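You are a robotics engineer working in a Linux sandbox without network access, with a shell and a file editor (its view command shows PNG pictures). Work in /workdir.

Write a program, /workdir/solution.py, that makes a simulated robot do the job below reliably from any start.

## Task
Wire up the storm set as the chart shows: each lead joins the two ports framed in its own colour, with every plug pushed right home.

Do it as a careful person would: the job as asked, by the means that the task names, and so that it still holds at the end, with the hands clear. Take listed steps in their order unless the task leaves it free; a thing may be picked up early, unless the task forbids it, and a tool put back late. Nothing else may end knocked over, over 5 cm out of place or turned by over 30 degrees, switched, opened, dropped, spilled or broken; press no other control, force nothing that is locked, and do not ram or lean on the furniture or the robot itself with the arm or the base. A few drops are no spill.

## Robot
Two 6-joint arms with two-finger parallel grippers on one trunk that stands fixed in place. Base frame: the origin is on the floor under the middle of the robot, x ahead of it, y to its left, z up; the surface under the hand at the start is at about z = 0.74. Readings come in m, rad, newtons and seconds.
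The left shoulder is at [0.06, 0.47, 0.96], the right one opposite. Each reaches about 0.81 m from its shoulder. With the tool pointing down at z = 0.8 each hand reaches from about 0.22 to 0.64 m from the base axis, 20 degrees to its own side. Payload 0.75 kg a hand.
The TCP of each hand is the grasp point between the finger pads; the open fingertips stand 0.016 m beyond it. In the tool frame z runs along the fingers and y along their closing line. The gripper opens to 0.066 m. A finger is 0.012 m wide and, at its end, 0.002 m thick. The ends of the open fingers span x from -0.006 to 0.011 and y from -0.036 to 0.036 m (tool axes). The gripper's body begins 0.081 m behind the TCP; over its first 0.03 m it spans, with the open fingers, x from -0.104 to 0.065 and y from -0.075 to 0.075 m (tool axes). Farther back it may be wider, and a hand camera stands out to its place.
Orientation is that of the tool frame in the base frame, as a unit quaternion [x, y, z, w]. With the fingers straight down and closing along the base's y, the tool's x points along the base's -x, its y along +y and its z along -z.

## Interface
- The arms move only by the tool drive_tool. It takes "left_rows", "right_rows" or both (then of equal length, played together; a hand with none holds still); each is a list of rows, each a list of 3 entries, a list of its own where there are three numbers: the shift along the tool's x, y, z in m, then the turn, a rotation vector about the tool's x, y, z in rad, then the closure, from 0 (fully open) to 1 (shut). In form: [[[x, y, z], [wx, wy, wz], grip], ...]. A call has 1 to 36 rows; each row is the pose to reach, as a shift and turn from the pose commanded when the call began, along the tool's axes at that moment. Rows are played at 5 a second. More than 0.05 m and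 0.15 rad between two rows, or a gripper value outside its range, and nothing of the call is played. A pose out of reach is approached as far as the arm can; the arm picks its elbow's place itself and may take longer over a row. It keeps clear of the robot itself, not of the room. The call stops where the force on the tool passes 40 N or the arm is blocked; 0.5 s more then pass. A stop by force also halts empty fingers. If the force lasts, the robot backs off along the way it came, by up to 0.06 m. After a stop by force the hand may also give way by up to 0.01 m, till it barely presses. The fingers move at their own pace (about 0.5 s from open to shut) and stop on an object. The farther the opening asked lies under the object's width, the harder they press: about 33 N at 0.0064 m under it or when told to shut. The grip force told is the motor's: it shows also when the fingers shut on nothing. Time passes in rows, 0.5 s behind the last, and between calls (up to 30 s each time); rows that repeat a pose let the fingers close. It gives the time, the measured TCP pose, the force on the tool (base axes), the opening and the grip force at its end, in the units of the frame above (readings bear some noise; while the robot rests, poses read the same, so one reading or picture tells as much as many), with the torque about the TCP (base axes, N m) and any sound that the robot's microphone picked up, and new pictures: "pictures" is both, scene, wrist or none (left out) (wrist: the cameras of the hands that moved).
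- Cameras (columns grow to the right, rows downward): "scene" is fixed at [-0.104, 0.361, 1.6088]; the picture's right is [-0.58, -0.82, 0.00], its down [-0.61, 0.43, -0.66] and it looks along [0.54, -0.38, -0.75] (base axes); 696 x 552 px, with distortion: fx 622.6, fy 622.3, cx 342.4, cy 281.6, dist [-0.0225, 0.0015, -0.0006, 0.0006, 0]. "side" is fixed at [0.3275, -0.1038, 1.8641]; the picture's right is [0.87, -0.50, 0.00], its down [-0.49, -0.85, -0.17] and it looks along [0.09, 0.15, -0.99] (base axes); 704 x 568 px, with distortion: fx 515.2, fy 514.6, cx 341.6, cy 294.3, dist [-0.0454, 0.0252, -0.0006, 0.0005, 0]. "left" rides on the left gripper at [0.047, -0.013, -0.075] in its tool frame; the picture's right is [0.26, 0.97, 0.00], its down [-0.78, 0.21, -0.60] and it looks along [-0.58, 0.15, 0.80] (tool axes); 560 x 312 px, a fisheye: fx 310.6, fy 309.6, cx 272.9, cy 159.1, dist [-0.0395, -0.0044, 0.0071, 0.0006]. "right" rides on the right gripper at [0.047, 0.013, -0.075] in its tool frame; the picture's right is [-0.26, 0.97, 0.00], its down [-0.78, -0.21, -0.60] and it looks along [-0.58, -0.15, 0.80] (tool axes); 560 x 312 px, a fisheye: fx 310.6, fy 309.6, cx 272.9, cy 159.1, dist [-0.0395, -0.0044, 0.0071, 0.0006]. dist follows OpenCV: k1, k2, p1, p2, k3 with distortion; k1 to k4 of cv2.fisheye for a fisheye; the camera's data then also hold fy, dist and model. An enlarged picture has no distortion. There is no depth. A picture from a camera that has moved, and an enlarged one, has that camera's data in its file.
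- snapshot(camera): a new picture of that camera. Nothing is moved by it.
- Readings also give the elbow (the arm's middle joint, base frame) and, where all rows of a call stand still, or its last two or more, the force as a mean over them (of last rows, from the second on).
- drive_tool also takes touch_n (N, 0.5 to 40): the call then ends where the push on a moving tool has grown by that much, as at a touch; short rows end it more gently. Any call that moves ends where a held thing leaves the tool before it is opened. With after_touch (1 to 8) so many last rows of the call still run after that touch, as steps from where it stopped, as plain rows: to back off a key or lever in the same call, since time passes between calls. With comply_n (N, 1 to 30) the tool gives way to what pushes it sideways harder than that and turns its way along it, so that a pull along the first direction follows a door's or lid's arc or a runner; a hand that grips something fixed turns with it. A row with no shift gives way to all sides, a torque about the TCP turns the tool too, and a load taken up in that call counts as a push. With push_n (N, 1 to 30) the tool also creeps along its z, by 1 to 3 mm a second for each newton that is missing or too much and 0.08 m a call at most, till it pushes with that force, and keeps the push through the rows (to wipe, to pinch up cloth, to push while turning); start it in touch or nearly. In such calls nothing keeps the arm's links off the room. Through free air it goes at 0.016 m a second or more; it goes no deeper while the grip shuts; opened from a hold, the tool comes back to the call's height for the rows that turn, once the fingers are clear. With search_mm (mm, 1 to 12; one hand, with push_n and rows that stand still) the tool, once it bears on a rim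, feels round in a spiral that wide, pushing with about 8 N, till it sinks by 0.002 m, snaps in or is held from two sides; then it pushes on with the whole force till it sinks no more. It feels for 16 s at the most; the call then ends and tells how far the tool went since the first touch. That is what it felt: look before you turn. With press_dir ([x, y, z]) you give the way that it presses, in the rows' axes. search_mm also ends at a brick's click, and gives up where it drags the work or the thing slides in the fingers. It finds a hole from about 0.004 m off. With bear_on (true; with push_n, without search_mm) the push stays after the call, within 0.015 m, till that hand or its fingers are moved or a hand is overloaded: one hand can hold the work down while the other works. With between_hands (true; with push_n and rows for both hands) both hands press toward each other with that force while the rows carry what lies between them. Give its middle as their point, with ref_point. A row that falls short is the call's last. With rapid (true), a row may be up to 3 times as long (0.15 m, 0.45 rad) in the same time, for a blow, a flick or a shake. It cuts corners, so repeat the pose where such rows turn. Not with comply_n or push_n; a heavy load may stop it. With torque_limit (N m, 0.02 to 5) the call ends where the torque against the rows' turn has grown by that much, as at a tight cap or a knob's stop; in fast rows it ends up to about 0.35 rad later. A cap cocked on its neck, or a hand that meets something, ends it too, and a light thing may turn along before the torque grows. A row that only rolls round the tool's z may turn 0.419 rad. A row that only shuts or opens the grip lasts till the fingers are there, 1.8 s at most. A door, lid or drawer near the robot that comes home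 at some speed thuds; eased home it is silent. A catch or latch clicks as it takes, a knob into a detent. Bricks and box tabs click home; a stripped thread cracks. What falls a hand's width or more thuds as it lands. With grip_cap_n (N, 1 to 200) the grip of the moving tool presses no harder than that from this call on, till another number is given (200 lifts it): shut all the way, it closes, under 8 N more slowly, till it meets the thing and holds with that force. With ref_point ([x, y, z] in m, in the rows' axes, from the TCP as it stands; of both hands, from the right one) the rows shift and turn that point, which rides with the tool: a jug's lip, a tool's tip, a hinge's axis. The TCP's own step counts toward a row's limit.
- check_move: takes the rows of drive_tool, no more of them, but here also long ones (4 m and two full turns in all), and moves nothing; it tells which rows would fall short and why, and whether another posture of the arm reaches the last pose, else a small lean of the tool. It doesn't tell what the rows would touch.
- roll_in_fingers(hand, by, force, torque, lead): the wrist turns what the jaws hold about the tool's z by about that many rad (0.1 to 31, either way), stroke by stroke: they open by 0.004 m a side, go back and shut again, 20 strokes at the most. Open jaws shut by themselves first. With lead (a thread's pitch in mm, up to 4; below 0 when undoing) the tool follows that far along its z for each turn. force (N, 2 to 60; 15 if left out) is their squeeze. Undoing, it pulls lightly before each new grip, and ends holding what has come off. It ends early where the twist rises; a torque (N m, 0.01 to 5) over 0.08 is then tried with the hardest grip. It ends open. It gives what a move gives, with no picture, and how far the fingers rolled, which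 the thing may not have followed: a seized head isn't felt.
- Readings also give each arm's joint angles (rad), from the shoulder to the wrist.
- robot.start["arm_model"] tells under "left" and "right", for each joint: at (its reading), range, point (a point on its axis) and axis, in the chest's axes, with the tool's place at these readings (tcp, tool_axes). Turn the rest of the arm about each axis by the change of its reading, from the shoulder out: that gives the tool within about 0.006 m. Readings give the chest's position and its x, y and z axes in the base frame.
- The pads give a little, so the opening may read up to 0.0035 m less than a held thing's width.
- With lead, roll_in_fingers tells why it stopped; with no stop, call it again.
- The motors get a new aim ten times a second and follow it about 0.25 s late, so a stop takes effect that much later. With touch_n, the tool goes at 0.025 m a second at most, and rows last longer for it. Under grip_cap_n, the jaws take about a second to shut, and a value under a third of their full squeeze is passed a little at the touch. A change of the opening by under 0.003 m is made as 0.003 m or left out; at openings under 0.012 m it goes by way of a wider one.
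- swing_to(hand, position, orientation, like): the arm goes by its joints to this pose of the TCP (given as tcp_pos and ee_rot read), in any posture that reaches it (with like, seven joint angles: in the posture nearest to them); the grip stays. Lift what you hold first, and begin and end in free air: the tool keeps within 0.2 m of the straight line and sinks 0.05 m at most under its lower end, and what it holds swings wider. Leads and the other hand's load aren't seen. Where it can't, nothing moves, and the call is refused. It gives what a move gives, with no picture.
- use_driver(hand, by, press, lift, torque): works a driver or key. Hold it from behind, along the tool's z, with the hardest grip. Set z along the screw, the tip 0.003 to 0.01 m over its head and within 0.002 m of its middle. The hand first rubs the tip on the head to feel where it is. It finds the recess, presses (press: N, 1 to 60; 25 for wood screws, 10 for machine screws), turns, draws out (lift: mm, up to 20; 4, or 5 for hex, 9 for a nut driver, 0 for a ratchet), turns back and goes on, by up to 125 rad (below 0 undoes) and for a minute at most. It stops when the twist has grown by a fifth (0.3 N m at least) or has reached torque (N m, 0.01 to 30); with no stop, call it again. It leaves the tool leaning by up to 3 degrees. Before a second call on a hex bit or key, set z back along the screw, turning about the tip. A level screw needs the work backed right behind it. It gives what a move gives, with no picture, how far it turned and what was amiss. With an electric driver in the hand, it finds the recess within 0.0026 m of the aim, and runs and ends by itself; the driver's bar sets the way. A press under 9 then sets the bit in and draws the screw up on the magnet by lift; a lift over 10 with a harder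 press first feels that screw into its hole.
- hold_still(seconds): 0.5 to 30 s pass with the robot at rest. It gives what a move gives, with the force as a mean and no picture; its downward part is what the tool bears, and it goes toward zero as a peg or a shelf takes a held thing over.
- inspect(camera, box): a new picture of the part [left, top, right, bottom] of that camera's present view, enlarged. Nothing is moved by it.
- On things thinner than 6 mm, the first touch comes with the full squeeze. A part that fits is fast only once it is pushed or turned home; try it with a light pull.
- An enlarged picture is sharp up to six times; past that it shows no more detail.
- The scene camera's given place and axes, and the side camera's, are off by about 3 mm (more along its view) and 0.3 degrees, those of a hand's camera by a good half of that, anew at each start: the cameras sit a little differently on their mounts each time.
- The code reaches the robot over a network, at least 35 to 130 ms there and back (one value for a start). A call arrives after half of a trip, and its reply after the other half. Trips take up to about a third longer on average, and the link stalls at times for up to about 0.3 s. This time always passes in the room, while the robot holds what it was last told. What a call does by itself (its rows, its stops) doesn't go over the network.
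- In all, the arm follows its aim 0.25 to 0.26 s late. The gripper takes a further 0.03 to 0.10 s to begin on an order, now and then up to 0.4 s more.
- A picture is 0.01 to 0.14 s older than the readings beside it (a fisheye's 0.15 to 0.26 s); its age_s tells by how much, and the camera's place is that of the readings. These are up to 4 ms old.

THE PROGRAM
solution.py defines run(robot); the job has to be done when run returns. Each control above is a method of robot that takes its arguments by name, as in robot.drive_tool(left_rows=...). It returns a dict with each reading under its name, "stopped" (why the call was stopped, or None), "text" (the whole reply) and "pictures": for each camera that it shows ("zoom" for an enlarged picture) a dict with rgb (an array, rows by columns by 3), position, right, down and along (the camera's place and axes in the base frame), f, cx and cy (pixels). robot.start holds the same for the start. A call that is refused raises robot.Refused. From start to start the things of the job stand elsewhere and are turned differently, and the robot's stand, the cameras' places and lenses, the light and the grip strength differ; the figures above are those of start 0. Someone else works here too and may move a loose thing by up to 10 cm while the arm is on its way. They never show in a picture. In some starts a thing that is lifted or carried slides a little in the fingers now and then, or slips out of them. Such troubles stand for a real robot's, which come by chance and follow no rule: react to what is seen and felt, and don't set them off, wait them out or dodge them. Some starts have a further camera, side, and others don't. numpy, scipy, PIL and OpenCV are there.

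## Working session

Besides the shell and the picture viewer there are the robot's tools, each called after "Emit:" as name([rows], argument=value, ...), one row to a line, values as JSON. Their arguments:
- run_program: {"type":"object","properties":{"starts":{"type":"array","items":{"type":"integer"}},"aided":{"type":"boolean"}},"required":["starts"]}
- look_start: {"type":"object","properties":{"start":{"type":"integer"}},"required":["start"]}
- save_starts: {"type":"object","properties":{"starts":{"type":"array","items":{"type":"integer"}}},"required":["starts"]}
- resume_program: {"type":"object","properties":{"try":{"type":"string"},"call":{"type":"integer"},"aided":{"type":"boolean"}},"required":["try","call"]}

Start 0 reads:
time_s: 0.0
left_tcp_pos: [0.3167, 0.1588, 1.0566]
left_ee_rot: [0.002, 1.0, 0.003, -0.004]
left_contact_force: [-0.3, 0.4, -0.7]
left_torque: [-0.01, -0.02, 0.0]
left_gripper_width: 0.0659
left_gripper_force: 0.1
left_joint angles: [0.88, 0.157, 0.0, 1.384, 0.002, 1.613, 0.876]
left_elbow: [0.1269, 0.3889, 1.2471]
right_tcp_pos: [0.339, -0.1023, 1.0151]
right_ee_rot: [0.0, 1.0, -0.006, -0.004]
right_contact_force: [-0.1, -0.4, 0.6]
right_torque: [0.01, -0.01, 0.01]
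right_gripper_width: 0.0659
right_gripper_force: 0.1
right_joint angles: [0.923, 0.372, 0.0, 1.208, -0.002, 1.576, 0.923]
right_elbow: [0.1591, -0.339, 1.2183]
chest position: [0.0, -0.0003, 0.9601]
chest axes: [[1.0, -0.0002, 0.0], [0.0002, 1.0, 0.0], [0.0, 0.0, 1.0]]
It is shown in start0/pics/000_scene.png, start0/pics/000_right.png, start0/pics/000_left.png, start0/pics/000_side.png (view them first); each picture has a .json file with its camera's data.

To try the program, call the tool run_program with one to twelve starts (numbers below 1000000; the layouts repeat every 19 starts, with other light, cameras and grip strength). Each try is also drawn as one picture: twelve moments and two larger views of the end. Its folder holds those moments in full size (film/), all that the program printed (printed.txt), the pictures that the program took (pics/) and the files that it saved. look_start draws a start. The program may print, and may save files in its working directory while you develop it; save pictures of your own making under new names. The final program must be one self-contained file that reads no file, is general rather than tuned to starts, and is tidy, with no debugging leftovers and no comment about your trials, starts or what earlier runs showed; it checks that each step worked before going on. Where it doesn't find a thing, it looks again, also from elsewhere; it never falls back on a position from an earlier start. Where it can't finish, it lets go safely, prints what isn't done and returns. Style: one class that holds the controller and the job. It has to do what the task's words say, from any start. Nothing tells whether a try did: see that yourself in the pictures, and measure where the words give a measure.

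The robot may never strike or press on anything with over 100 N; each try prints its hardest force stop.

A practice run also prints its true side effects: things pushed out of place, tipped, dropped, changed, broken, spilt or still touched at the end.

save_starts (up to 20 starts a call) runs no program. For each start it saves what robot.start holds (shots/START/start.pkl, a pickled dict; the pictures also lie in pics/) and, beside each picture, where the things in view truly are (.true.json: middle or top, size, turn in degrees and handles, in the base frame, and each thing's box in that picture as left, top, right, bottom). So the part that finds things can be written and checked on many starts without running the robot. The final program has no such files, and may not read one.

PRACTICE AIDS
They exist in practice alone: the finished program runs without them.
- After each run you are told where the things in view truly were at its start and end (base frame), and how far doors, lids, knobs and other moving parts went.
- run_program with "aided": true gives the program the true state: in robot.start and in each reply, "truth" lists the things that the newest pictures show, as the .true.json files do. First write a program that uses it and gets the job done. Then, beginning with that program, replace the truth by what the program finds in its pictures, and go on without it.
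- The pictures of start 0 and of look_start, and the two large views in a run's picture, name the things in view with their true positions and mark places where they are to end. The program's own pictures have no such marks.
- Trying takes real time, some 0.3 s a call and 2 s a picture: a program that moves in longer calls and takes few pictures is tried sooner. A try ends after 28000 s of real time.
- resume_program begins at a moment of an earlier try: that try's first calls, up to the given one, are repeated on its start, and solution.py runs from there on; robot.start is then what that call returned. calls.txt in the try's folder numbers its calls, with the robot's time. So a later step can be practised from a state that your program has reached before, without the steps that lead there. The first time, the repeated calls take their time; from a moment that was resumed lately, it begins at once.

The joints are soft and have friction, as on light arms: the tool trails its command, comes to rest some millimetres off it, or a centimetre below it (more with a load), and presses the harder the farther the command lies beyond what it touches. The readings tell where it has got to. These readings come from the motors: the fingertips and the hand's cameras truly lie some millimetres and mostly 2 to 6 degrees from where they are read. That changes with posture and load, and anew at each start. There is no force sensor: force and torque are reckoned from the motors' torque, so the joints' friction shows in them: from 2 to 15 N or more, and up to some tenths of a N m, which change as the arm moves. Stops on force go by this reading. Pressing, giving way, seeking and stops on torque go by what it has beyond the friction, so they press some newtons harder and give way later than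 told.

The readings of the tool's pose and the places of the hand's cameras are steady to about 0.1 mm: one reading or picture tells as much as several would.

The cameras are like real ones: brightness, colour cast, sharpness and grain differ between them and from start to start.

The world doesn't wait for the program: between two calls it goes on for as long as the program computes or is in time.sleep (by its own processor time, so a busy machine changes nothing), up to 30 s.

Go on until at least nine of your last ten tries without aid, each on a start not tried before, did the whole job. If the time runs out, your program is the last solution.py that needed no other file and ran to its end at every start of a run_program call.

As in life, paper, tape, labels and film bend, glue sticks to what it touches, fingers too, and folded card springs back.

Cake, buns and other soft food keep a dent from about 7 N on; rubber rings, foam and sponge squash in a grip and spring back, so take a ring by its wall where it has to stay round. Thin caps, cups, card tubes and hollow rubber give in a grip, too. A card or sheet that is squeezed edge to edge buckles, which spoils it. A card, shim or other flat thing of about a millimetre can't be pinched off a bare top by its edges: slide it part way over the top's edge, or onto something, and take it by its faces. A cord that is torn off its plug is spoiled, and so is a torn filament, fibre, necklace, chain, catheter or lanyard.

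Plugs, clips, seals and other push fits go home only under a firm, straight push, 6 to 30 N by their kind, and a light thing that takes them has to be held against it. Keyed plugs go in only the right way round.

```bash
cd /workdir; ls -laR . | head -50; nproc; free -g; python3 -c "import cv2, scipy, numpy; print(cv2.__version__, scipy.__version__, numpy.__version__)"; for f in start0/pics/*.json; do echo $f; cat $f; echo; done
```

```text
.:
total 16
drwxr-xr-x  4 agent agent 4096 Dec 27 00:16 .
drwxr-xr-x 22 root  root  4096 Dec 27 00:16 ..
drwxr-xr-x  2 agent agent 4096 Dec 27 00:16 pics
drwxr-xr-x  3 agent agent 4096 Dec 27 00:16 start0

./pics:
total 8
drwxr-xr-x 2 agent agent 4096 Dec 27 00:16 .
drwxr-xr-x 4 agent agent 4096 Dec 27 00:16 ..

./start0:
total 12
drwxr-xr-x 3 agent agent 4096 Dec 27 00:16 .
drwxr-xr-x 4 agent agent 4096 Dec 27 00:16 ..
drwxr-xr-x 2 agent agent 4096 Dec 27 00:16 pics

./start0/pics:
total 1644
drwxr-xr-x 2 agent agent   4096 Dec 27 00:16 .
drwxr-xr-x 3 agent agent   4096 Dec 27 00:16 ..
-rw-r--r-- 1 agent agent    274 Jan  1  1970 000_left.json
-rw-r--r-- 1 agent agent 265259 Jan  1  1970 000_left.png
-rw-r--r-- 1 agent agent    276 Jan  1  1970 000_right.json
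-rw-r--r-- 1 agent agent 259117 Jan  1  1970 000_right.png
-rw-r--r-- 1 agent agent    275 Jan  1  1970 000_scene.json
-rw-r--r-- 1 agent agent 547961 Jan  1  1970 000_scene.png
-rw-r--r-- 1 agent agent    278 Jan  1  1970 000_side.json
-rw-r--r-- 1 agent agent 580572 Jan  1  1970 000_side.png
2
               total        used        free      shared  buff/cache   available
Mem:               3           0           3           0           0           3
Swap:              0           0           0
4.12.0 1.16.1 2.3.5
start0/pics/000_left.json
{"position": [0.2698, 0.1457, 1.1328], "right": [-0.2545, 0.967, 0.0093], "down": [0.7794, 0.1995, 0.5939], "along": [0.5724, 0.1583, -0.8045], "f": 310.6, "cx": 272.9, "cy": 159.1, "fy": 309.6, "dist": [-0.0395, -0.0044, 0.0071, 0.0006], "model": "fisheye", "age_s": 0.202}
start0/pics/000_right.json
{"position": [0.2923, -0.0891, 1.091], "right": [0.255, 0.9669, -0.0131], "down": [0.7792, -0.1974, 0.5948], "along": [0.5726, -0.1619, -0.8037], "f": 310.6, "cx": 272.9, "cy": 159.1, "fy": 309.6, "dist": [-0.0395, -0.0044, 0.0071, 0.0006], "model": "fisheye", "age_s": 0.202}
start0/pics/000_scene.json
{"position": [-0.104, 0.361, 1.6088], "right": [-0.578, -0.816, 0.0], "down": [-0.6119, 0.4335, -0.6616], "along": [0.5399, -0.3824, -0.7499], "f": 622.6, "cx": 342.4, "cy": 281.6, "fy": 622.3, "dist": [-0.0225, 0.0015, -0.0006, 0.0006, 0], "model": "radial", "age_s": 0.026}
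start0/pics/000_side.json
{"position": [0.3275, -0.1038, 1.8641], "right": [0.8651, -0.5017, 0.0], "down": [-0.4942, -0.8522, -0.1721], "along": [0.0863, 0.1488, -0.9851], "f": 515.2, "cx": 341.6, "cy": 294.3, "fy": 514.6, "dist": [-0.0454, 0.0252, -0.0006, 0.0005, 0], "model": "radial", "age_s": 0.047}
```

View /workdir/start0/pics/000_scene.png

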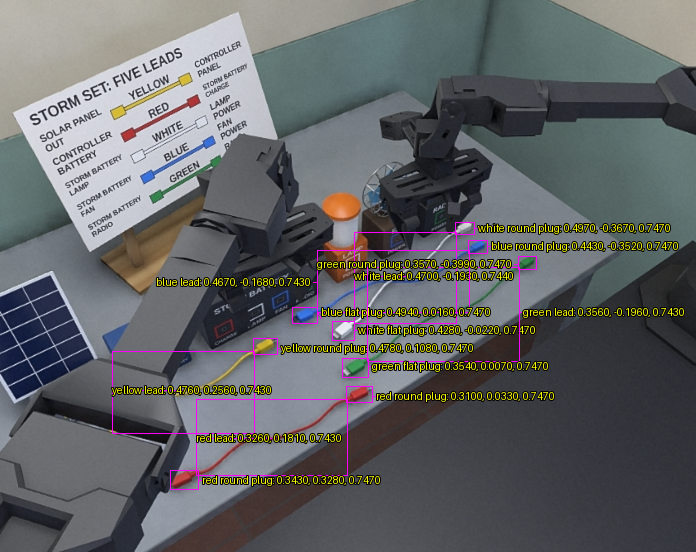

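View /workdir/start0/pics/000_right.png

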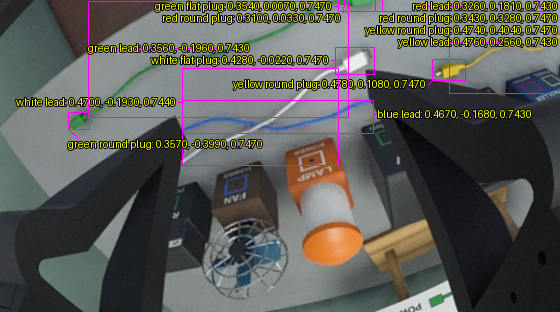

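View /workdir/start0/pics/000_left.png

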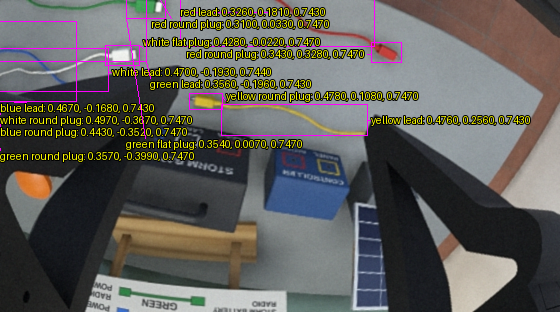

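View /workdir/start0/pics/000_side.png

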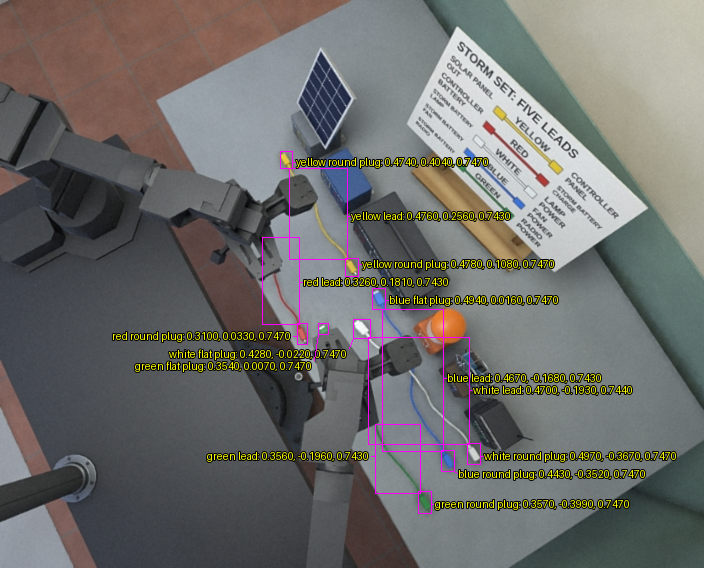

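Emit:
save_starts(starts=[0,1,2,3,4,5,6,7,8,9,10,11,12,13,14,15,16,17,18])

```text
shots/0: start.pkl, pics/000_scene.true.json, pics/000_right.true.json, pics/000_left.true.json, pics/000_side.true.json
shots/1: start.pkl, pics/000_scene.true.json, pics/000_right.true.json, pics/000_left.true.json, pics/000_side.true.json
shots/2: start.pkl, pics/000_scene.true.json, pics/000_right.true.json, pics/000_left.true.json, pics/000_side.true.json
shots/3: start.pkl, pics/000_scene.true.json, pics/000_right.true.json, pics/000_left.true.json, pics/000_side.true.json
shots/4: start.pkl, pics/000_scene.true.json, pics/000_right.true.json, pics/000_left.true.json, pics/000_side.true.json
shots/5: start.pkl, pics/000_scene.true.json, pics/000_right.true.json, pics/000_left.true.json, pics/000_side.true.json
shots/6: start.pkl, pics/000_scene.true.json, pics/000_right.true.json, pics/000_left.true.json, pics/000_side.true.json
shots/7: start.pkl, pics/000_scene.true.json, pics/000_right.true.json, pics/000_left.true.json, pics/000_side.true.json
shots/8: start.pkl, pics/000_scene.true.json, pics/000_right.true.json, pics/000_left.true.json, pics/000_side.true.json
shots/9: start.pkl, pics/000_scene.true.json, pics/000_right.true.json, pics/000_left.true.json, pics/000_side.true.json
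shots/10: start.pkl, pics/000_scene.true.json, pics/000_right.true.json, pics/000_left.true.json, pics/000_side.true.json
shots/11: start.pkl, pics/000_scene.true.json, pics/000_right.true.json, pics/000_left.true.json, pics/000_side.true.json
shots/12: start.pkl, pics/000_scene.true.json, pics/000_right.true.json, pics/000_left.true.json, pics/000_side.true.json
shots/13: start.pkl, pics/000_scene.true.json, pics/000_right.true.json, pics/000_left.true.json, pics/000_side.true.json
shots/14: start.pkl, pics/000_scene.true.json, pics/000_right.true.json, pics/000_left.true.json, pics/000_side.true.json
shots/15: start.pkl, pics/000_scene.true.json, pics/000_right.true.json, pics/000_left.true.json, pics/000_side.true.json
shots/16: start.pkl, pics/000_scene.true.json, pics/000_right.true.json, pics/000_left.true.json, pics/000_side.true.json
shots/17: start.pkl, pics/000_scene.true.json, pics/000_right.true.json, pics/000_left.true.json, pics/000_side.true.json
shots/18: start.pkl, pics/000_scene.true.json, pics/000_right.true.json, pics/000_left.true.json, pics/000_side.true.json
```

```bash
cd /workdir; ls -R shots/0; cat shots/0/pics/000_scene.true.json; echo; python3 -c "
import pickle
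d=pickle.load(open('shots/0/start.pkl','rb'))
for k,v in d.items():
    if k=='pictures':
        for c,p in v.items(): print(c,{a:(b.shape if a=='rgb' else b) for a,b in p.items()})
    else: print(k,':',v)
"; pip list 2>/dev/null; which gcc g++ cc
```

```text
shots/0:
pics
start.pkl

shots/0/pics:
000_left.json
000_left.png
000_left.true.json
000_right.json
000_right.png
000_right.true.json
000_scene.json
000_scene.png
000_scene.true.json
000_side.json
000_side.png
000_side.true.json
{"time_s": 0.0, "things": [{"name": "yellow lead", "centre": [0.476, 0.256, 0.743], "corners": [[0.477, 0.129, 0.747], [0.474, 0.382, 0.747], [0.474, 0.382, 0.747], [0.477, 0.129, 0.747]], "top_z": 0.747, "box": [112, 351, 254, 433]}, {"name": "yellow round plug", "centre": [0.474, 0.404, 0.747], "size": [0.014, 0.014, 0.048], "yaw": 1.0, "tilt": 90, "foot_top_z": [0.74, 0.754]}, {"name": "yellow round plug", "centre": [0.478, 0.108, 0.747], "size": [0.014, 0.014, 0.048], "yaw": -179.0, "tilt": 90, "foot_top_z": [0.74, 0.754], "box": [253, 338, 277, 354]}, {"name": "red lead", "centre": [0.326, 0.181, 0.743], "corners": [[0.34, 0.306, 0.747], [0.34, 0.306, 0.747], [0.312, 0.055, 0.747], [0.312, 0.055, 0.747]], "top_z": 0.747, "box": [196, 399, 347, 475]}, {"name": "red round plug", "centre": [0.343, 0.328, 0.747], "size": [0.014, 0.014, 0.048], "yaw": -6.0, "tilt": 90, "foot_top_z": [0.74, 0.754], "box": [170, 470, 198, 489]}, {"name": "red round plug", "centre": [0.31, 0.033, 0.747], "size": [0.014, 0.014, 0.048], "yaw": 174.0, "tilt": 90, "foot_top_z": [0.74, 0.754], "box": [346, 386, 372, 402]}, {"name": "white lead", "centre": [0.47, -0.193, 0.744], "corners": [[0.497, -0.345, 0.747], [0.432, -0.043, 0.747], [0.432, -0.043, 0.747], [0.497, -0.345, 0.747]], "top_z": 0.747, "box": [354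, 232, 456, 323]}, {"name": "white flat plug", "centre": [0.428, -0.022, 0.747], "size": [0.018, 0.014, 0.047], "yaw": 10.0, "tilt": 90, "foot_top_z": [0.74, 0.754], "box": [332, 321, 354, 340]}, {"name": "white round plug", "centre": [0.497, -0.367, 0.747], "size": [0.014, 0.014, 0.048], "yaw": 180.0, "tilt": 90, "foot_top_z": [0.74, 0.754], "box": [455, 222, 474, 234]}, {"name": "blue lead", "centre": [0.467, -0.168, 0.743], "corners": [[0.492, -0.006, 0.747], [0.492, -0.006, 0.747], [0.444, -0.33, 0.747], [0.444, -0.33, 0.747]], "top_z": 0.747, "box": [317, 250, 469, 312]}, {"name": "blue flat plug", "centre": [0.494, 0.016, 0.747], "size": [0.018, 0.014, 0.047], "yaw": -5.0, "tilt": 90, "foot_top_z": [0.74, 0.754], "box": [292, 307, 317, 323]}, {"name": "blue round plug", "centre": [0.443, -0.352, 0.747], "size": [0.014, 0.014, 0.048], "yaw": 178.0, "tilt": 90, "foot_top_z": [0.74, 0.754], "box": [468, 240, 487, 253]}, {"name": "green lead", "centre": [0.356, -0.196, 0.743], "corners": [[0.357, -0.377, 0.747], [0.354, -0.014, 0.747], [0.354, -0.014, 0.747], [0.357, -0.377, 0.747]], "top_z": 0.747, "box": [367, 267, 519, 361]}, {"name": "green flat plug", "centre": [0.354, 0.007, 0.747], "size": [0.018, 0.014, 0.047], "yaw": 0.0, "tilt": 90, "foot_top_z": [0.74, 0.754], "box": [342, 358, 368, 377]}, {"name": "green round plug", "centre": [0.357, -0.399, 0.747], "size": [0.014, 0.014, 0.048], "yaw": -180.0, "tilt": 90, "foot_top_z": [0.74, 0.754], "box": [518, 256, 536, 269]}]}
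stopped : None
text : time_s: 0.0
left_tcp_pos: [0.3167, 0.1588, 1.0566]
left_ee_rot: [0.002, 1.0, 0.003, -0.004]
left_contact_force: [-0.3, 0.4, -0.7]
left_torque: [-0.01, -0.02, 0.0]
left_gripper_width: 0.0659
left_gripper_force: 0.1
left_joint angles: [0.88, 0.157, 0.0, 1.384, 0.002, 1.613, 0.876]
left_elbow: [0.1269, 0.3889, 1.2471]
right_tcp_pos: [0.339, -0.1023, 1.0151]
right_ee_rot: [0.0, 1.0, -0.006, -0.004]
right_contact_force: [-0.1, -0.4, 0.6]
right_torque: [0.01, -0.01, 0.01]
right_gripper_width: 0.0659
right_gripper_force: 0.1
right_joint angles: [0.923, 0.372, 0.0, 1.208, -0.002, 1.576, 0.923]
right_elbow: [0.1591, -0.339, 1.2183]
chest position: [0.0, -0.0003, 0.9601]
chest axes: [[1.0, -0.0002, 0.0], [0.0002, 1.0, 0.0], [0.0, 0.0, 1.0]]
time_s : 0.0
left_tcp_pos : [0.3167, 0.1588, 1.0566]
left_ee_rot : [0.002, 1.0, 0.003, -0.004]
left_contact_force : [-0.3, 0.4, -0.7]
left_torque : [-0.01, -0.02, 0.0]
left_gripper_width : 0.0659
left_gripper_force : 0.1
left_joint angles : [0.88, 0.157, 0.0, 1.384, 0.002, 1.613, 0.876]
left_elbow : [0.1269, 0.3889, 1.2471]
right_tcp_pos : [0.339, -0.1023, 1.0151]
right_ee_rot : [0.0, 1.0, -0.006, -0.004]
right_contact_force : [-0.1, -0.4, 0.6]
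right_torque : [0.01, -0.01, 0.01]
right_gripper_width : 0.0659
right_gripper_force : 0.1
right_joint angles : [0.923, 0.372, 0.0, 1.208, -0.002, 1.576, 0.923]
right_elbow : [0.1591, -0.339, 1.2183]
chest position : [0.0, -0.0003, 0.9601]
chest axes : [[1.0, -0.0002, 0.0], [0.0002, 1.0, 0.0], [0.0, 0.0, 1.0]]
scene {'position': array([-0.104 ,  0.361 ,  1.6088]), 'right': array([-0.578, -0.816,  0.   ]), 'down': array([-0.6119,  0.4335, -0.6616]), 'along': array([ 0.5399, -0.3824, -0.7499]), 'f': 622.6, 'cx': 342.4, 'cy': 281.6, 'fy': 622.3, 'dist': array([-0.0225,  0.0015, -0.0006,  0.0006,  0.    ]), 'model': 'radial', 'age_s': 0.026, 'rgb': (552, 696, 3)}
right {'position': array([ 0.2923, -0.0891,  1.091 ]), 'right': array([ 0.255 ,  0.9669, -0.0131]), 'down': array([ 0.7792, -0.1974,  0.5948]), 'along': array([ 0.5726, -0.1619, -0.8037]), 'f': 310.6, 'cx': 272.9, 'cy': 159.1, 'fy': 309.6, 'dist': array([-0.0395, -0.0044,  0.0071,  0.0006]), 'model': 'fisheye', 'age_s': 0.202, 'rgb': (312, 560, 3)}
left {'position': array([0.2698, 0.1457, 1.1328]), 'right': array([-0.2545,  0.967 ,  0.0093]), 'down': array([0.7794, 0.1995, 0.5939]), 'along': array([ 0.5724,  0.1583, -0.8045]), 'f': 310.6, 'cx': 272.9, 'cy': 159.1, 'fy': 309.6, 'dist': array([-0.0395, -0.0044,  0.0071,  0.0006]), 'model': 'fisheye', 'age_s': 0.202, 'rgb': (312, 560, 3)}
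side {'position': array([ 0.3275, -0.1038,  1.8641]), 'right': array([ 0.8651, -0.5017,  0.    ]), 'down': array([-0.4942, -0.8522, -0.1721]), 'along': array([ 0.0863,  0.1488, -0.9851]), 'f': 515.2, 'cx': 341.6, 'cy': 294.3, 'fy': 514.6, 'dist': array([-0.0454,  0.0252, -0.0006,  0.0005,  0.    ]), 'model': 'radial', 'age_s': 0.047, 'rgb': (568, 704, 3)}
arm_model : {'left': {'at': [0.88052, 0.15638, 0.0, 1.3837, 0.00105, 1.61216, 0.87685], 'range': [[-3.05433, 3.05433], [-1.81514, 1.22173], [0.0, 0.0], [0.03491, 3.10669], [-3.05433, 3.05433], [-1.8326, 2.19911], [-3.05433, 3.05433]], 'point': [[0.06, 0.47, -0.048], [0.06, 0.47, 0.0], [0.06, 0.47, 0.0], [0.1272, 0.3886, 0.2871], [0.2545, 0.2345, 0.2932], [0.3182, 0.1574, 0.2963], [0.3174, 0.1582, 0.1916]], 'axis': [[0.0, 0.0, -1.0], [0.771, 0.6368, 0.0], [0.0, 0.0, 0.0], [0.771, 0.6368, 0.0], [-0.6365, 0.7707, -0.0308], [0.771, 0.6368, -0.0011], [0.0076, -0.0075, 0.9999]], 'slides': [False, False, False, False, False, False, False], 'tcp': [0.3167, 0.1589, 0.0966], 'tool_axes': [[-1.0, 0.0029, 0.0069], [0.0029, 1.0, 0.0075], [-0.0068, 0.0075, -0.9999]]}, 'right': {'at': [0.92258, 0.37228, 0.0, 1.20812, -0.00157, 1.57568, 0.92241], 'range': [[-3.05433, 3.05433], [-1.81514, 1.22173], [0.0, 0.0], [0.03491, 3.10669], [-3.05433, 3.05433], [-1.8326, 2.19911], [-3.05433, 3.05433]], 'point': [[0.06, -0.47, -0.0481], [0.06, -0.47, 0.0], [0.06, -0.47, 0.0], [0.1594, -0.3388, 0.2578], [0.2801, -0.1794, 0.2559], [0.3405, -0.0996, 0.2549], [0.3397, -0.1009, 0.1502]], 'axis': [[0.0, 0.0, 1.0], [-0.7972, 0.6037, 0.0], [0.0, 0.0, 0.0], [-0.7972, 0.6037, 0.0], [0.6037, 0.7971, -0.0095], [-0.7972, 0.6037, -0.0016], [-0.0074, -0.0124, -0.9999]], 'slides': [False, False, False, False, False, False, False], 'tcp': [0.3391, -0.1021, 0.0552],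 'tool_axes': [[-1.0, 0.0006, 0.0066], [0.0005, 0.9999, -0.0124], [-0.0067, -0.0124, -0.9999]]}}which: no gcc in (/usr/local/sbin:/usr/local/bin:/usr/sbin:/usr/bin:/sbin:/bin)
which: no g++ in (/usr/local/sbin:/usr/local/bin:/usr/sbin:/usr/bin:/sbin:/bin)
which: no cc in (/usr/local/sbin:/usr/local/bin:/usr/sbin:/usr/bin:/sbin:/bin)
```

```bash
cd /workdir; python3 -c "
import pkgutil; print(sorted(m.name for m in pkgutil.iter_modules() if 'site-packages' in str(getattr(m.module_finder,'path',''))))"; python3 --version; mkdir -p v; python3 -c "
from PIL import Image
for cam in ['scene','side']:
  for g in range(0,19,6):
    ims=[Image.open(f'shots/{i}/pics/000_{cam}.png') for i in range(g,min(g+6,19))]
    M=Image.new('RGB',(704*3,568*2))
    for k,im in enumerate(ims): M.paste(im,(704*(k%3),568*(k//3)))
    M.save(f'v/m_{cam}_{g}.png')
    print([im.size for im in ims])
"
```

```text
['OpenGL', 'PIL', 'absl', 'etils', 'fsspec', 'glfw', 'importlib_resources', 'mujoco', 'numpy', 'scipy', 'typing_extensions', 'zipp']
Python 3.13.15
[(696, 552), (696, 552), (696, 552), (696, 552), (696, 552), (696, 552)]
[(696, 552), (696, 552), (696, 552), (696, 552), (696, 552), (696, 552)]
[(696, 552), (696, 552), (696, 552), (696, 552), (696, 552), (696, 552)]
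[(696, 552)]
[(704, 568), (704, 568), (704, 568), (704, 568), (704, 568), (704, 568)]
[(704, 568), (704, 568), (704, 568), (704, 568), (704, 568), (704, 568)]
[(704, 568), (704, 568), (704, 568), (704, 568), (704, 568), (704, 568)]
[(704, 568)]
```

View /workdir/v/m_side_0.png

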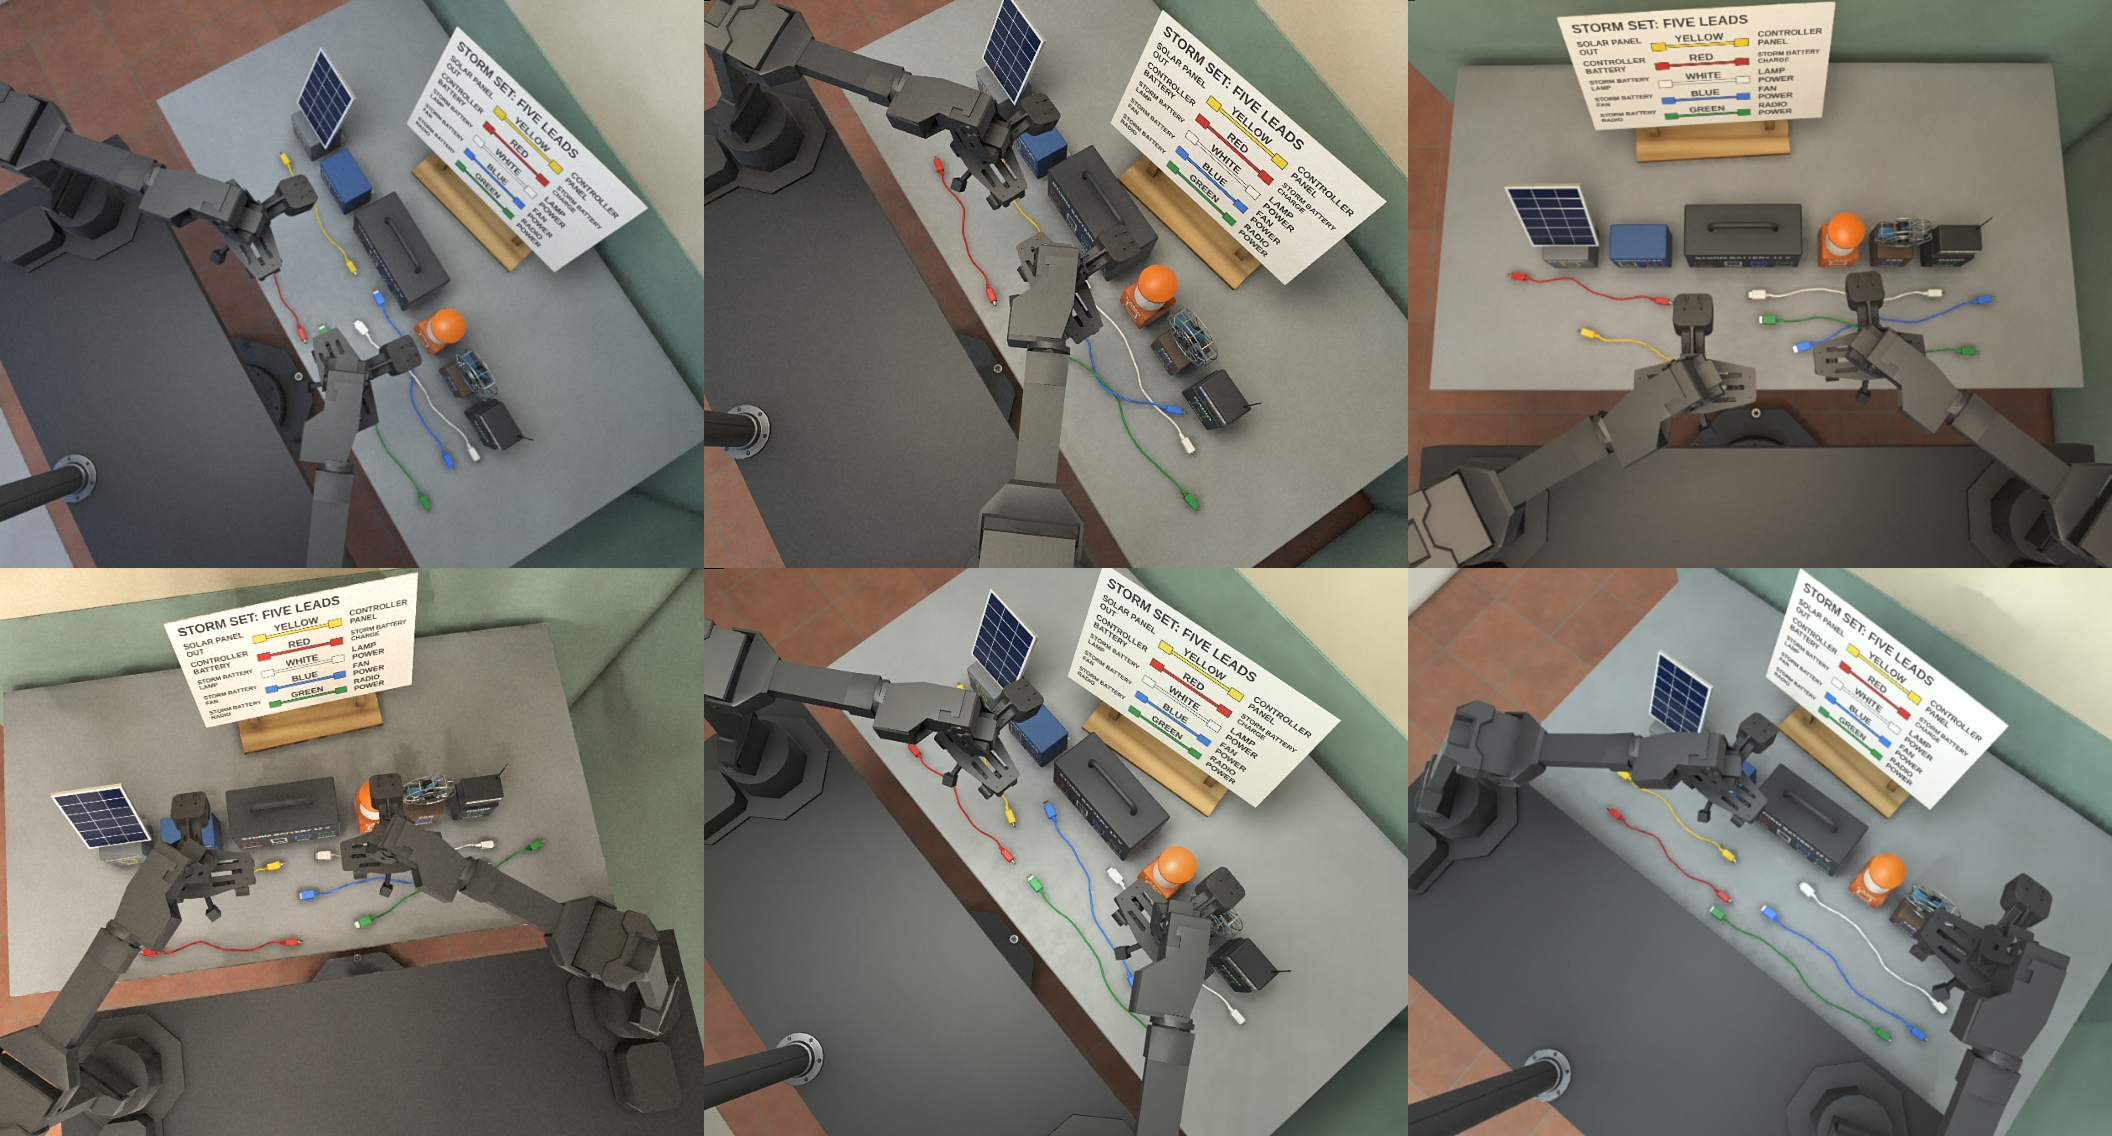

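View /workdir/v/m_scene_0.png

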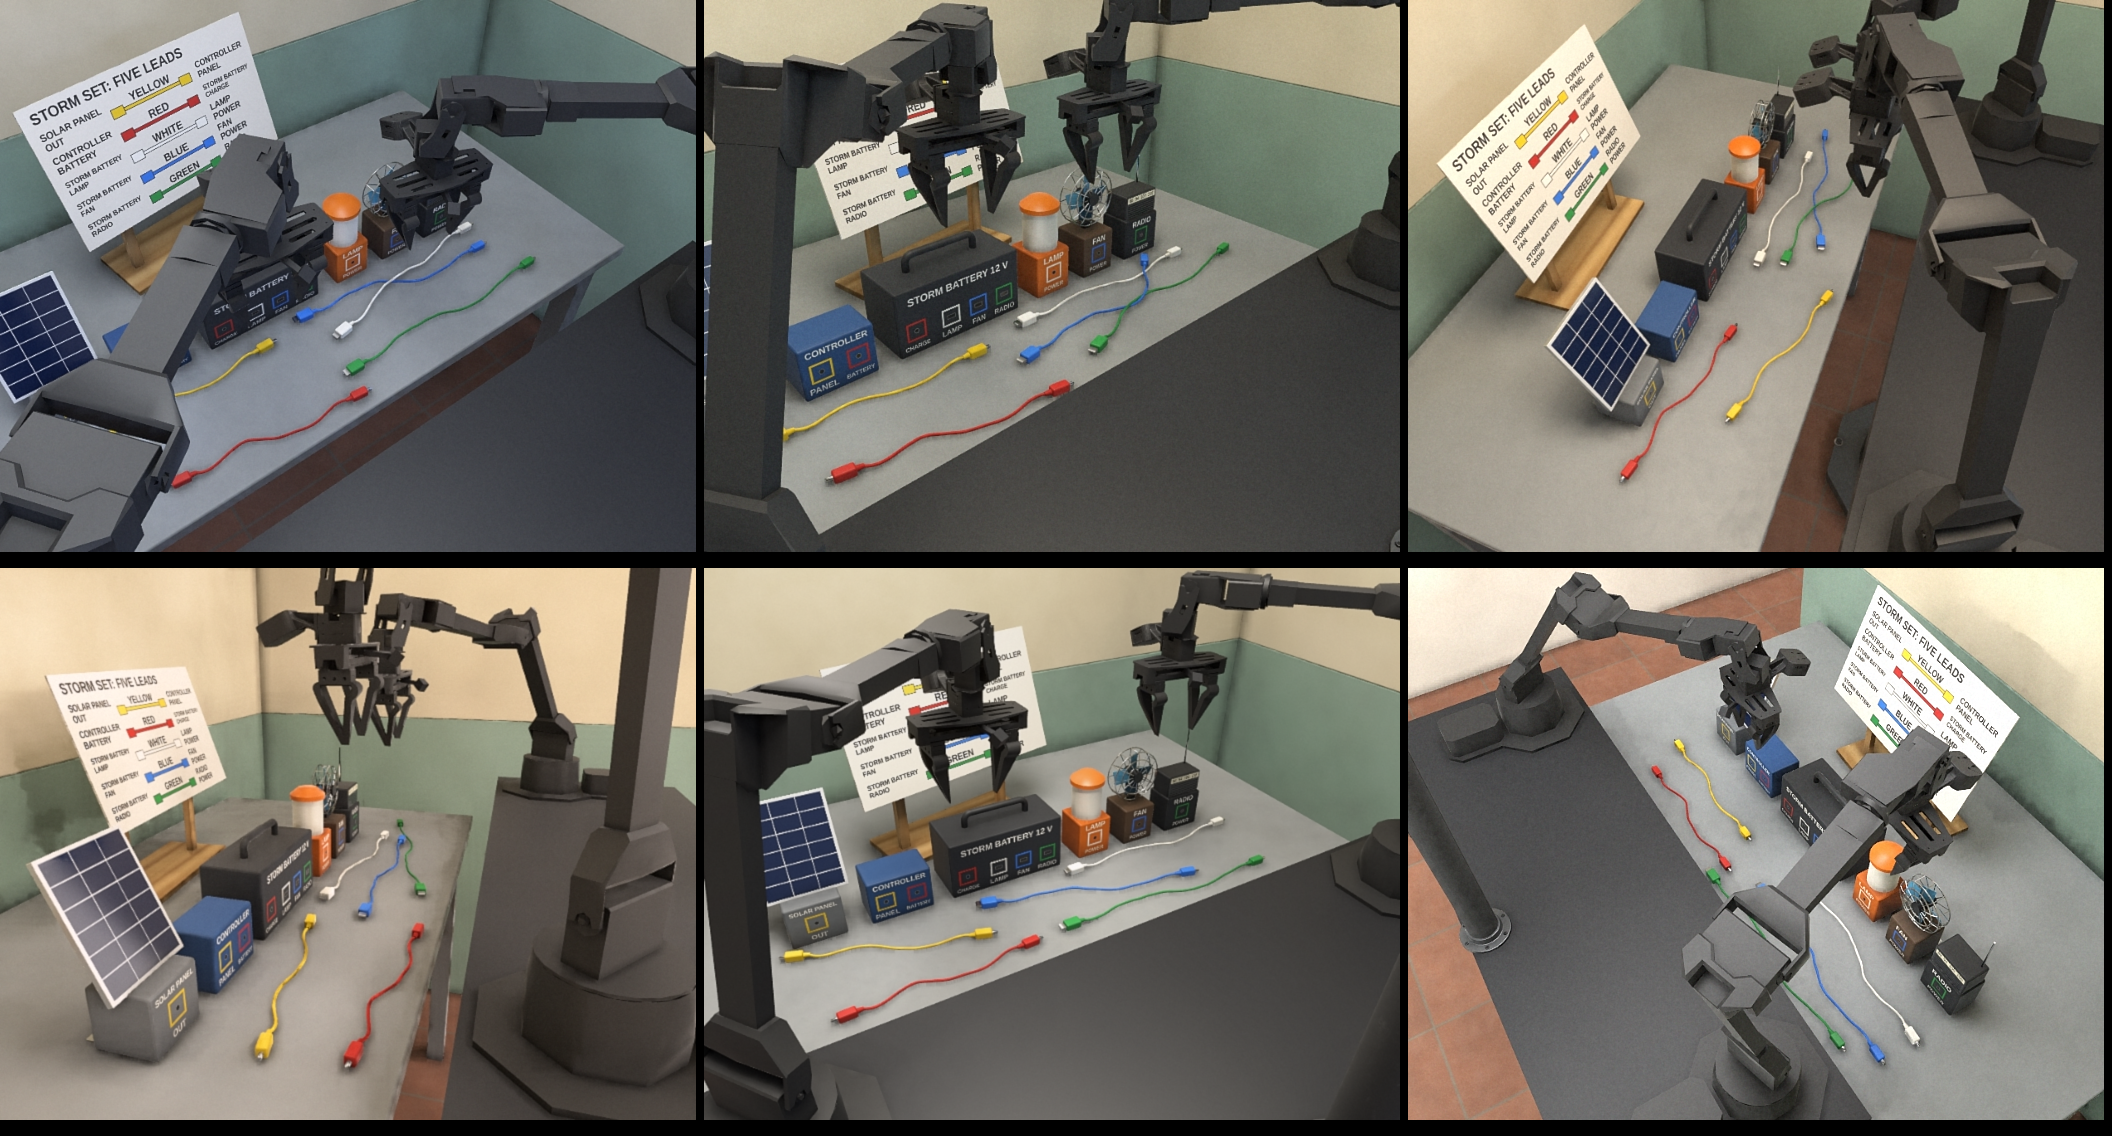

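```bash
cd /workdir; python3 -c "
from PIL import Image
ims=[Image.open(f'shots/{i}/pics/000_side.png').resize((528,426)) for i in range(6,19)]
M=Image.new('RGB',(528*4,426*4))
for k,im in enumerate(ims): M.paste(im,(528*(k%4),426*(k//4)))
M.save('v/m.png')
"
python3 -c "
import json,pickle,glob
for i in range(19):
    th={}
    for f in glob.glob(f'shots/{i}/pics/*.true.json'):
        for t in json.load(open(f))['things']:
            th[(t['name'],tuple(t['centre']))]=t
    d=pickle.load(open(f'shots/{i}/start.pkl','rb'))
    print(i,d['chest position'],d['chest axes'][0],list(d['pictures']),d['pictures']['scene']['position'].round(2))
    print('   ',' '.join(f\"{k[0][0]}{k[0].split()[1][0]}({k[1][0]:.2f},{k[1][1]:.2f},{k[1][2]:.3f},{t['yaw']:.0f})\" for k,t in sorted(th.items()) if 'plug' in k[0]), [k[0] for k in th if 'plug' not in k[0] and 'lead' not in k[0]])
"
```

```text
0 [0.0, -0.0003, 0.9601] [1.0, -0.0002, 0.0] ['scene', 'right', 'left', 'side'] [-0.1   0.36  1.61]
    bf(0.49,0.02,0.747,-5) br(0.44,-0.35,0.747,178) gf(0.35,0.01,0.747,0) gr(0.36,-0.40,0.747,-180) rr(0.31,0.03,0.747,174) rr(0.34,0.33,0.747,-6) wf(0.43,-0.02,0.747,10) wr(0.50,-0.37,0.747,180) yr(0.47,0.40,0.747,1) yr(0.48,0.11,0.747,-179) []
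1 [-0.0001, 0.0001, 0.96] [1.0, 0.0, 0.0] ['scene', 'right', 'left', 'side'] [-0.27  0.5   1.33]
    bf(0.36,-0.01,0.747,9) br(0.44,-0.35,0.747,-135) gf(0.31,-0.10,0.747,17) gr(0.38,-0.50,0.747,-170) rr(0.27,0.01,0.747,171) rr(0.32,0.30,0.747,-9) wf(0.43,-0.07,0.747,-1) wr(0.43,-0.42,0.747,179) yr(0.41,0.04,0.747,177) yr(0.43,0.34,0.747,-3) ['wiring chart']
2 [-0.0001, -0.0, 0.96] [1.0, -0.0002, 0.0] ['scene', 'right', 'left', 'side'] [0.22 0.72 1.6 ]
    bf(0.36,-0.09,0.747,18) br(0.46,-0.46,0.747,-167) gf(0.42,-0.03,0.747,-1) gr(0.35,-0.42,0.747,176) rr(0.46,0.19,0.747,170) rr(0.51,0.48,0.747,-10) wf(0.47,-0.01,0.747,0) wr(0.47,-0.36,0.747,-180) yr(0.31,0.05,0.747,165) yr(0.39,0.33,0.747,-15) []
3 [0.0001, -0.0, 0.9601] [1.0, 0.0, 0.0] ['scene', 'right', 'left', 'side'] [0.16 0.92 1.15]
    bf(0.36,0.10,0.747,2) br(0.37,-0.28,0.747,-178) gf(0.28,-0.01,0.747,16) gr(0.40,-0.40,0.747,-164) rr(0.26,0.15,0.747,176) rr(0.28,0.44,0.747,-4) wf(0.44,0.05,0.747,-4) wr(0.41,-0.30,0.747,176) yr(0.38,0.46,0.747,10) yr(0.43,0.17,0.747,-170) []
4 [0.0001, -0.0, 0.9599] [1.0, -0.0002, 0.0] ['scene', 'right', 'left', 'side'] [-0.35  0.41  1.42]
    bf(0.43,0.09,0.747,-15) br(0.34,-0.28,0.747,165) gf(0.31,-0.01,0.747,-2) gr(0.30,-0.42,0.747,178) rr(0.29,0.37,0.747,2) rr(0.30,0.07,0.747,-178) wf(0.44,-0.10,0.747,0) wr(0.45,-0.45,0.747,-180) yr(0.36,0.13,0.747,162) yr(0.45,0.41,0.747,-18) ['wiring chart']
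5 [0.0001, -0.0001, 0.96] [1.0, 0.0, 0.0] ['scene', 'right', 'left', 'side'] [-0.15 -0.79  1.92]
    bf(0.28,-0.13,0.747,-1) br(0.28,-0.51,0.747,179) gf(0.22,-0.05,0.747,2) gr(0.23,-0.45,0.747,-178) rr(0.25,0.27,0.747,1) rr(0.25,-0.03,0.747,-179) wf(0.37,-0.16,0.747,-4) wr(0.34,-0.51,0.747,176) yr(0.33,0.01,0.747,180) yr(0.33,0.31,0.747,0) ['wiring chart']
6 [0.0001, 0.0001, 0.9601] [1.0, 0.0, 0.0] ['scene', 'right', 'left', 'side'] [ 0.43 -0.56  1.71]
    bf(0.40,-0.01,0.747,-3) br(0.38,-0.39,0.747,177) gf(0.33,0.00,0.747,-4) gr(0.31,-0.40,0.747,176) rr(0.39,0.16,0.747,175) rr(0.41,0.45,0.747,-5) wf(0.44,0.04,0.747,9) wr(0.49,-0.31,0.747,-171) yr(0.47,0.50,0.747,5) yr(0.49,0.20,0.747,-176) []
7 [0.0001, 0.0001, 0.9601] [1.0, 0.0, 0.0] ['scene', 'right', 'left', 'side'] [-0.17  1.43  1.81]
    bf(0.34,-0.02,0.747,0) br(0.35,-0.40,0.747,-180) gf(0.41,-0.07,0.747,-5) gr(0.37,-0.47,0.747,175) rr(0.33,0.14,0.747,175) rr(0.35,0.44,0.747,-5) wf(0.43,0.07,0.747,3) wr(0.44,-0.28,0.747,-177) yr(0.43,0.19,0.747,164) yr(0.51,0.47,0.747,-19) ['wiring chart']
8 [-0.0002, 0.0, 0.96] [1.0, -0.0002, 0.0] ['scene', 'right', 'left', 'side'] [ 0.27 -0.83  1.51]
    bf(0.46,-0.13,0.747,-1) br(0.46,-0.50,0.747,-177) gf(0.36,-0.07,0.747,2) gr(0.37,-0.48,0.747,-178) rr(0.37,0.08,0.747,163) rr(0.46,0.37,0.747,-17) wf(0.48,-0.06,0.747,-3) wr(0.48,-0.40,0.747,-164) yr(0.40,-0.02,0.747,162) yr(0.49,0.26,0.747,-18) []
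9 [0.0, 0.0001, 0.9602] [1.0, 0.0, 0.0] ['scene', 'right', 'left', 'side'] [-0.12  0.87  2.33]
    bf(0.42,0.01,0.747,-1) br(0.41,-0.36,0.747,179) gf(0.36,-0.09,0.747,2) gr(0.38,-0.49,0.747,-178) rr(0.38,0.42,0.747,17) rr(0.47,0.14,0.747,-169) wf(0.48,-0.01,0.747,-3) wr(0.47,-0.36,0.747,177) yr(0.40,0.13,0.747,176) yr(0.44,0.42,0.747,-5) ['wiring chart']
10 [-0.0001, 0.0, 0.9599] [1.0, 0.0, 0.0] ['scene', 'right', 'left', 'side'] [-0.33  0.82  2.31]
    bf(0.33,-0.03,0.747,17) br(0.37,-0.40,0.747,-177) gf(0.29,-0.09,0.747,-1) gr(0.33,-0.49,0.747,-170) rr(0.34,0.06,0.747,161) rr(0.44,0.34,0.747,-19) wf(0.42,-0.00,0.747,-7) wr(0.38,-0.35,0.747,175) yr(0.43,0.14,0.747,178) yr(0.44,0.44,0.747,-2) ['wiring chart']
11 [-0.0001, -0.0001, 0.9599] [1.0, -0.0002, 0.0] ['scene', 'right', 'left', 'side'] [0.16 0.54 1.77]
    bf(0.45,-0.10,0.747,2) br(0.44,-0.48,0.747,179) gf(0.36,-0.01,0.747,-4) gr(0.33,-0.42,0.747,176) rr(0.36,0.48,0.747,12) rr(0.43,0.20,0.747,-169) wf(0.45,0.07,0.747,-7) wr(0.42,-0.28,0.747,177) yr(0.34,0.15,0.747,169) yr(0.44,0.43,0.747,-17) []
12 [-0.0001, -0.0, 0.9603] [1.0, -0.0002, 0.0] ['scene', 'right', 'left', 'side'] [ 0.04 -0.13  1.84]
    bf(0.34,-0.10,0.747,5) br(0.38,-0.47,0.747,-176) gf(0.26,0.08,0.747,0) gr(0.26,-0.32,0.747,180) rr(0.31,0.10,0.747,177) rr(0.33,0.40,0.747,-3) wf(0.40,-0.05,0.747,4) wr(0.42,-0.40,0.747,-176) yr(0.34,0.32,0.747,15) yr(0.42,0.03,0.747,-165) ['wiring chart']
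13 [0.0001, -0.0001, 0.9601] [1.0, -0.0002, 0.0] ['scene', 'right', 'left', 'side'] [0.1  0.86 1.82]
    bf(0.41,-0.00,0.747,-2) br(0.40,-0.38,0.747,178) gf(0.28,-0.12,0.747,3) gr(0.30,-0.52,0.747,-177) rr(0.28,-0.04,0.747,169) rr(0.33,0.25,0.747,-11) wf(0.45,-0.14,0.747,-1) wr(0.44,-0.49,0.747,179) yr(0.34,0.07,0.747,166) yr(0.41,0.36,0.747,-14) []
14 [-0.0001, 0.0001, 0.96] [1.0, 0.0, 0.0] ['scene', 'right', 'left', 'side'] [ 0.21 -0.75  1.44]
    bf(0.38,-0.03,0.747,12) br(0.46,-0.40,0.747,-168) gf(0.33,0.04,0.747,9) gr(0.39,-0.36,0.747,-171) rr(0.42,0.50,0.747,1) rr(0.43,0.20,0.747,-179) wf(0.49,0.06,0.747,-3) wr(0.47,-0.29,0.747,177) yr(0.40,0.12,0.747,172) yr(0.44,0.41,0.747,-8) []
15 [0.0, -0.0, 0.96] [1.0, 0.0, 0.0] ['scene', 'right', 'left', 'side'] [ 0.31 -0.55  1.73]
    bf(0.34,0.06,0.747,-2) br(0.33,-0.32,0.747,178) gf(0.29,-0.03,0.747,6) gr(0.33,-0.44,0.747,-174) rr(0.32,0.39,0.747,18) rr(0.41,0.10,0.747,-162) wf(0.40,0.04,0.747,4) wr(0.43,-0.31,0.747,-176) yr(0.41,0.48,0.747,3) yr(0.43,0.18,0.747,-177) []
16 [-0.0001, 0.0, 0.9599] [1.0, -0.0002, 0.0] ['scene', 'right', 'left', 'side'] [0.16 0.85 1.44]
    bf(0.42,0.05,0.747,10) br(0.49,-0.33,0.747,-170) gf(0.34,0.04,0.747,-4) gr(0.32,-0.36,0.747,176) rr(0.36,0.20,0.747,177) rr(0.37,0.50,0.747,-3) wf(0.48,0.01,0.747,-8) wr(0.42,-0.33,0.747,178) yr(0.44,0.44,0.747,0) yr(0.44,0.14,0.747,-180) []
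17 [-0.0, -0.0002, 0.9599] [1.0, -0.0002, 0.0] ['scene', 'right', 'left', 'side'] [ 0.28 -0.66  1.53]
    bf(0.47,0.03,0.747,10) br(0.49,-0.34,0.747,180) gf(0.31,0.05,0.747,7) gr(0.36,-0.35,0.747,-173) rr(0.34,0.18,0.747,174) rr(0.37,0.47,0.747,-6) wf(0.50,0.09,0.747,2) wr(0.47,-0.26,0.748,169) yr(0.41,-0.01,0.747,178) yr(0.42,0.29,0.747,-2) []
18 [-0.0001, -0.0, 0.96] [1.0, 0.0, 0.0] ['scene', 'right', 'left', 'side'] [ 0.21 -0.79  1.49]
    bf(0.38,-0.08,0.747,7) br(0.42,-0.46,0.747,-173) gf(0.34,-0.06,0.747,-1) gr(0.33,-0.46,0.747,179) rr(0.34,0.39,0.747,4) rr(0.36,0.09,0.747,-176) wf(0.45,0.02,0.747,5) wr(0.48,-0.33,0.747,-175) yr(0.45,0.20,0.747,8) yr(0.49,-0.09,0.747,-172) []
```

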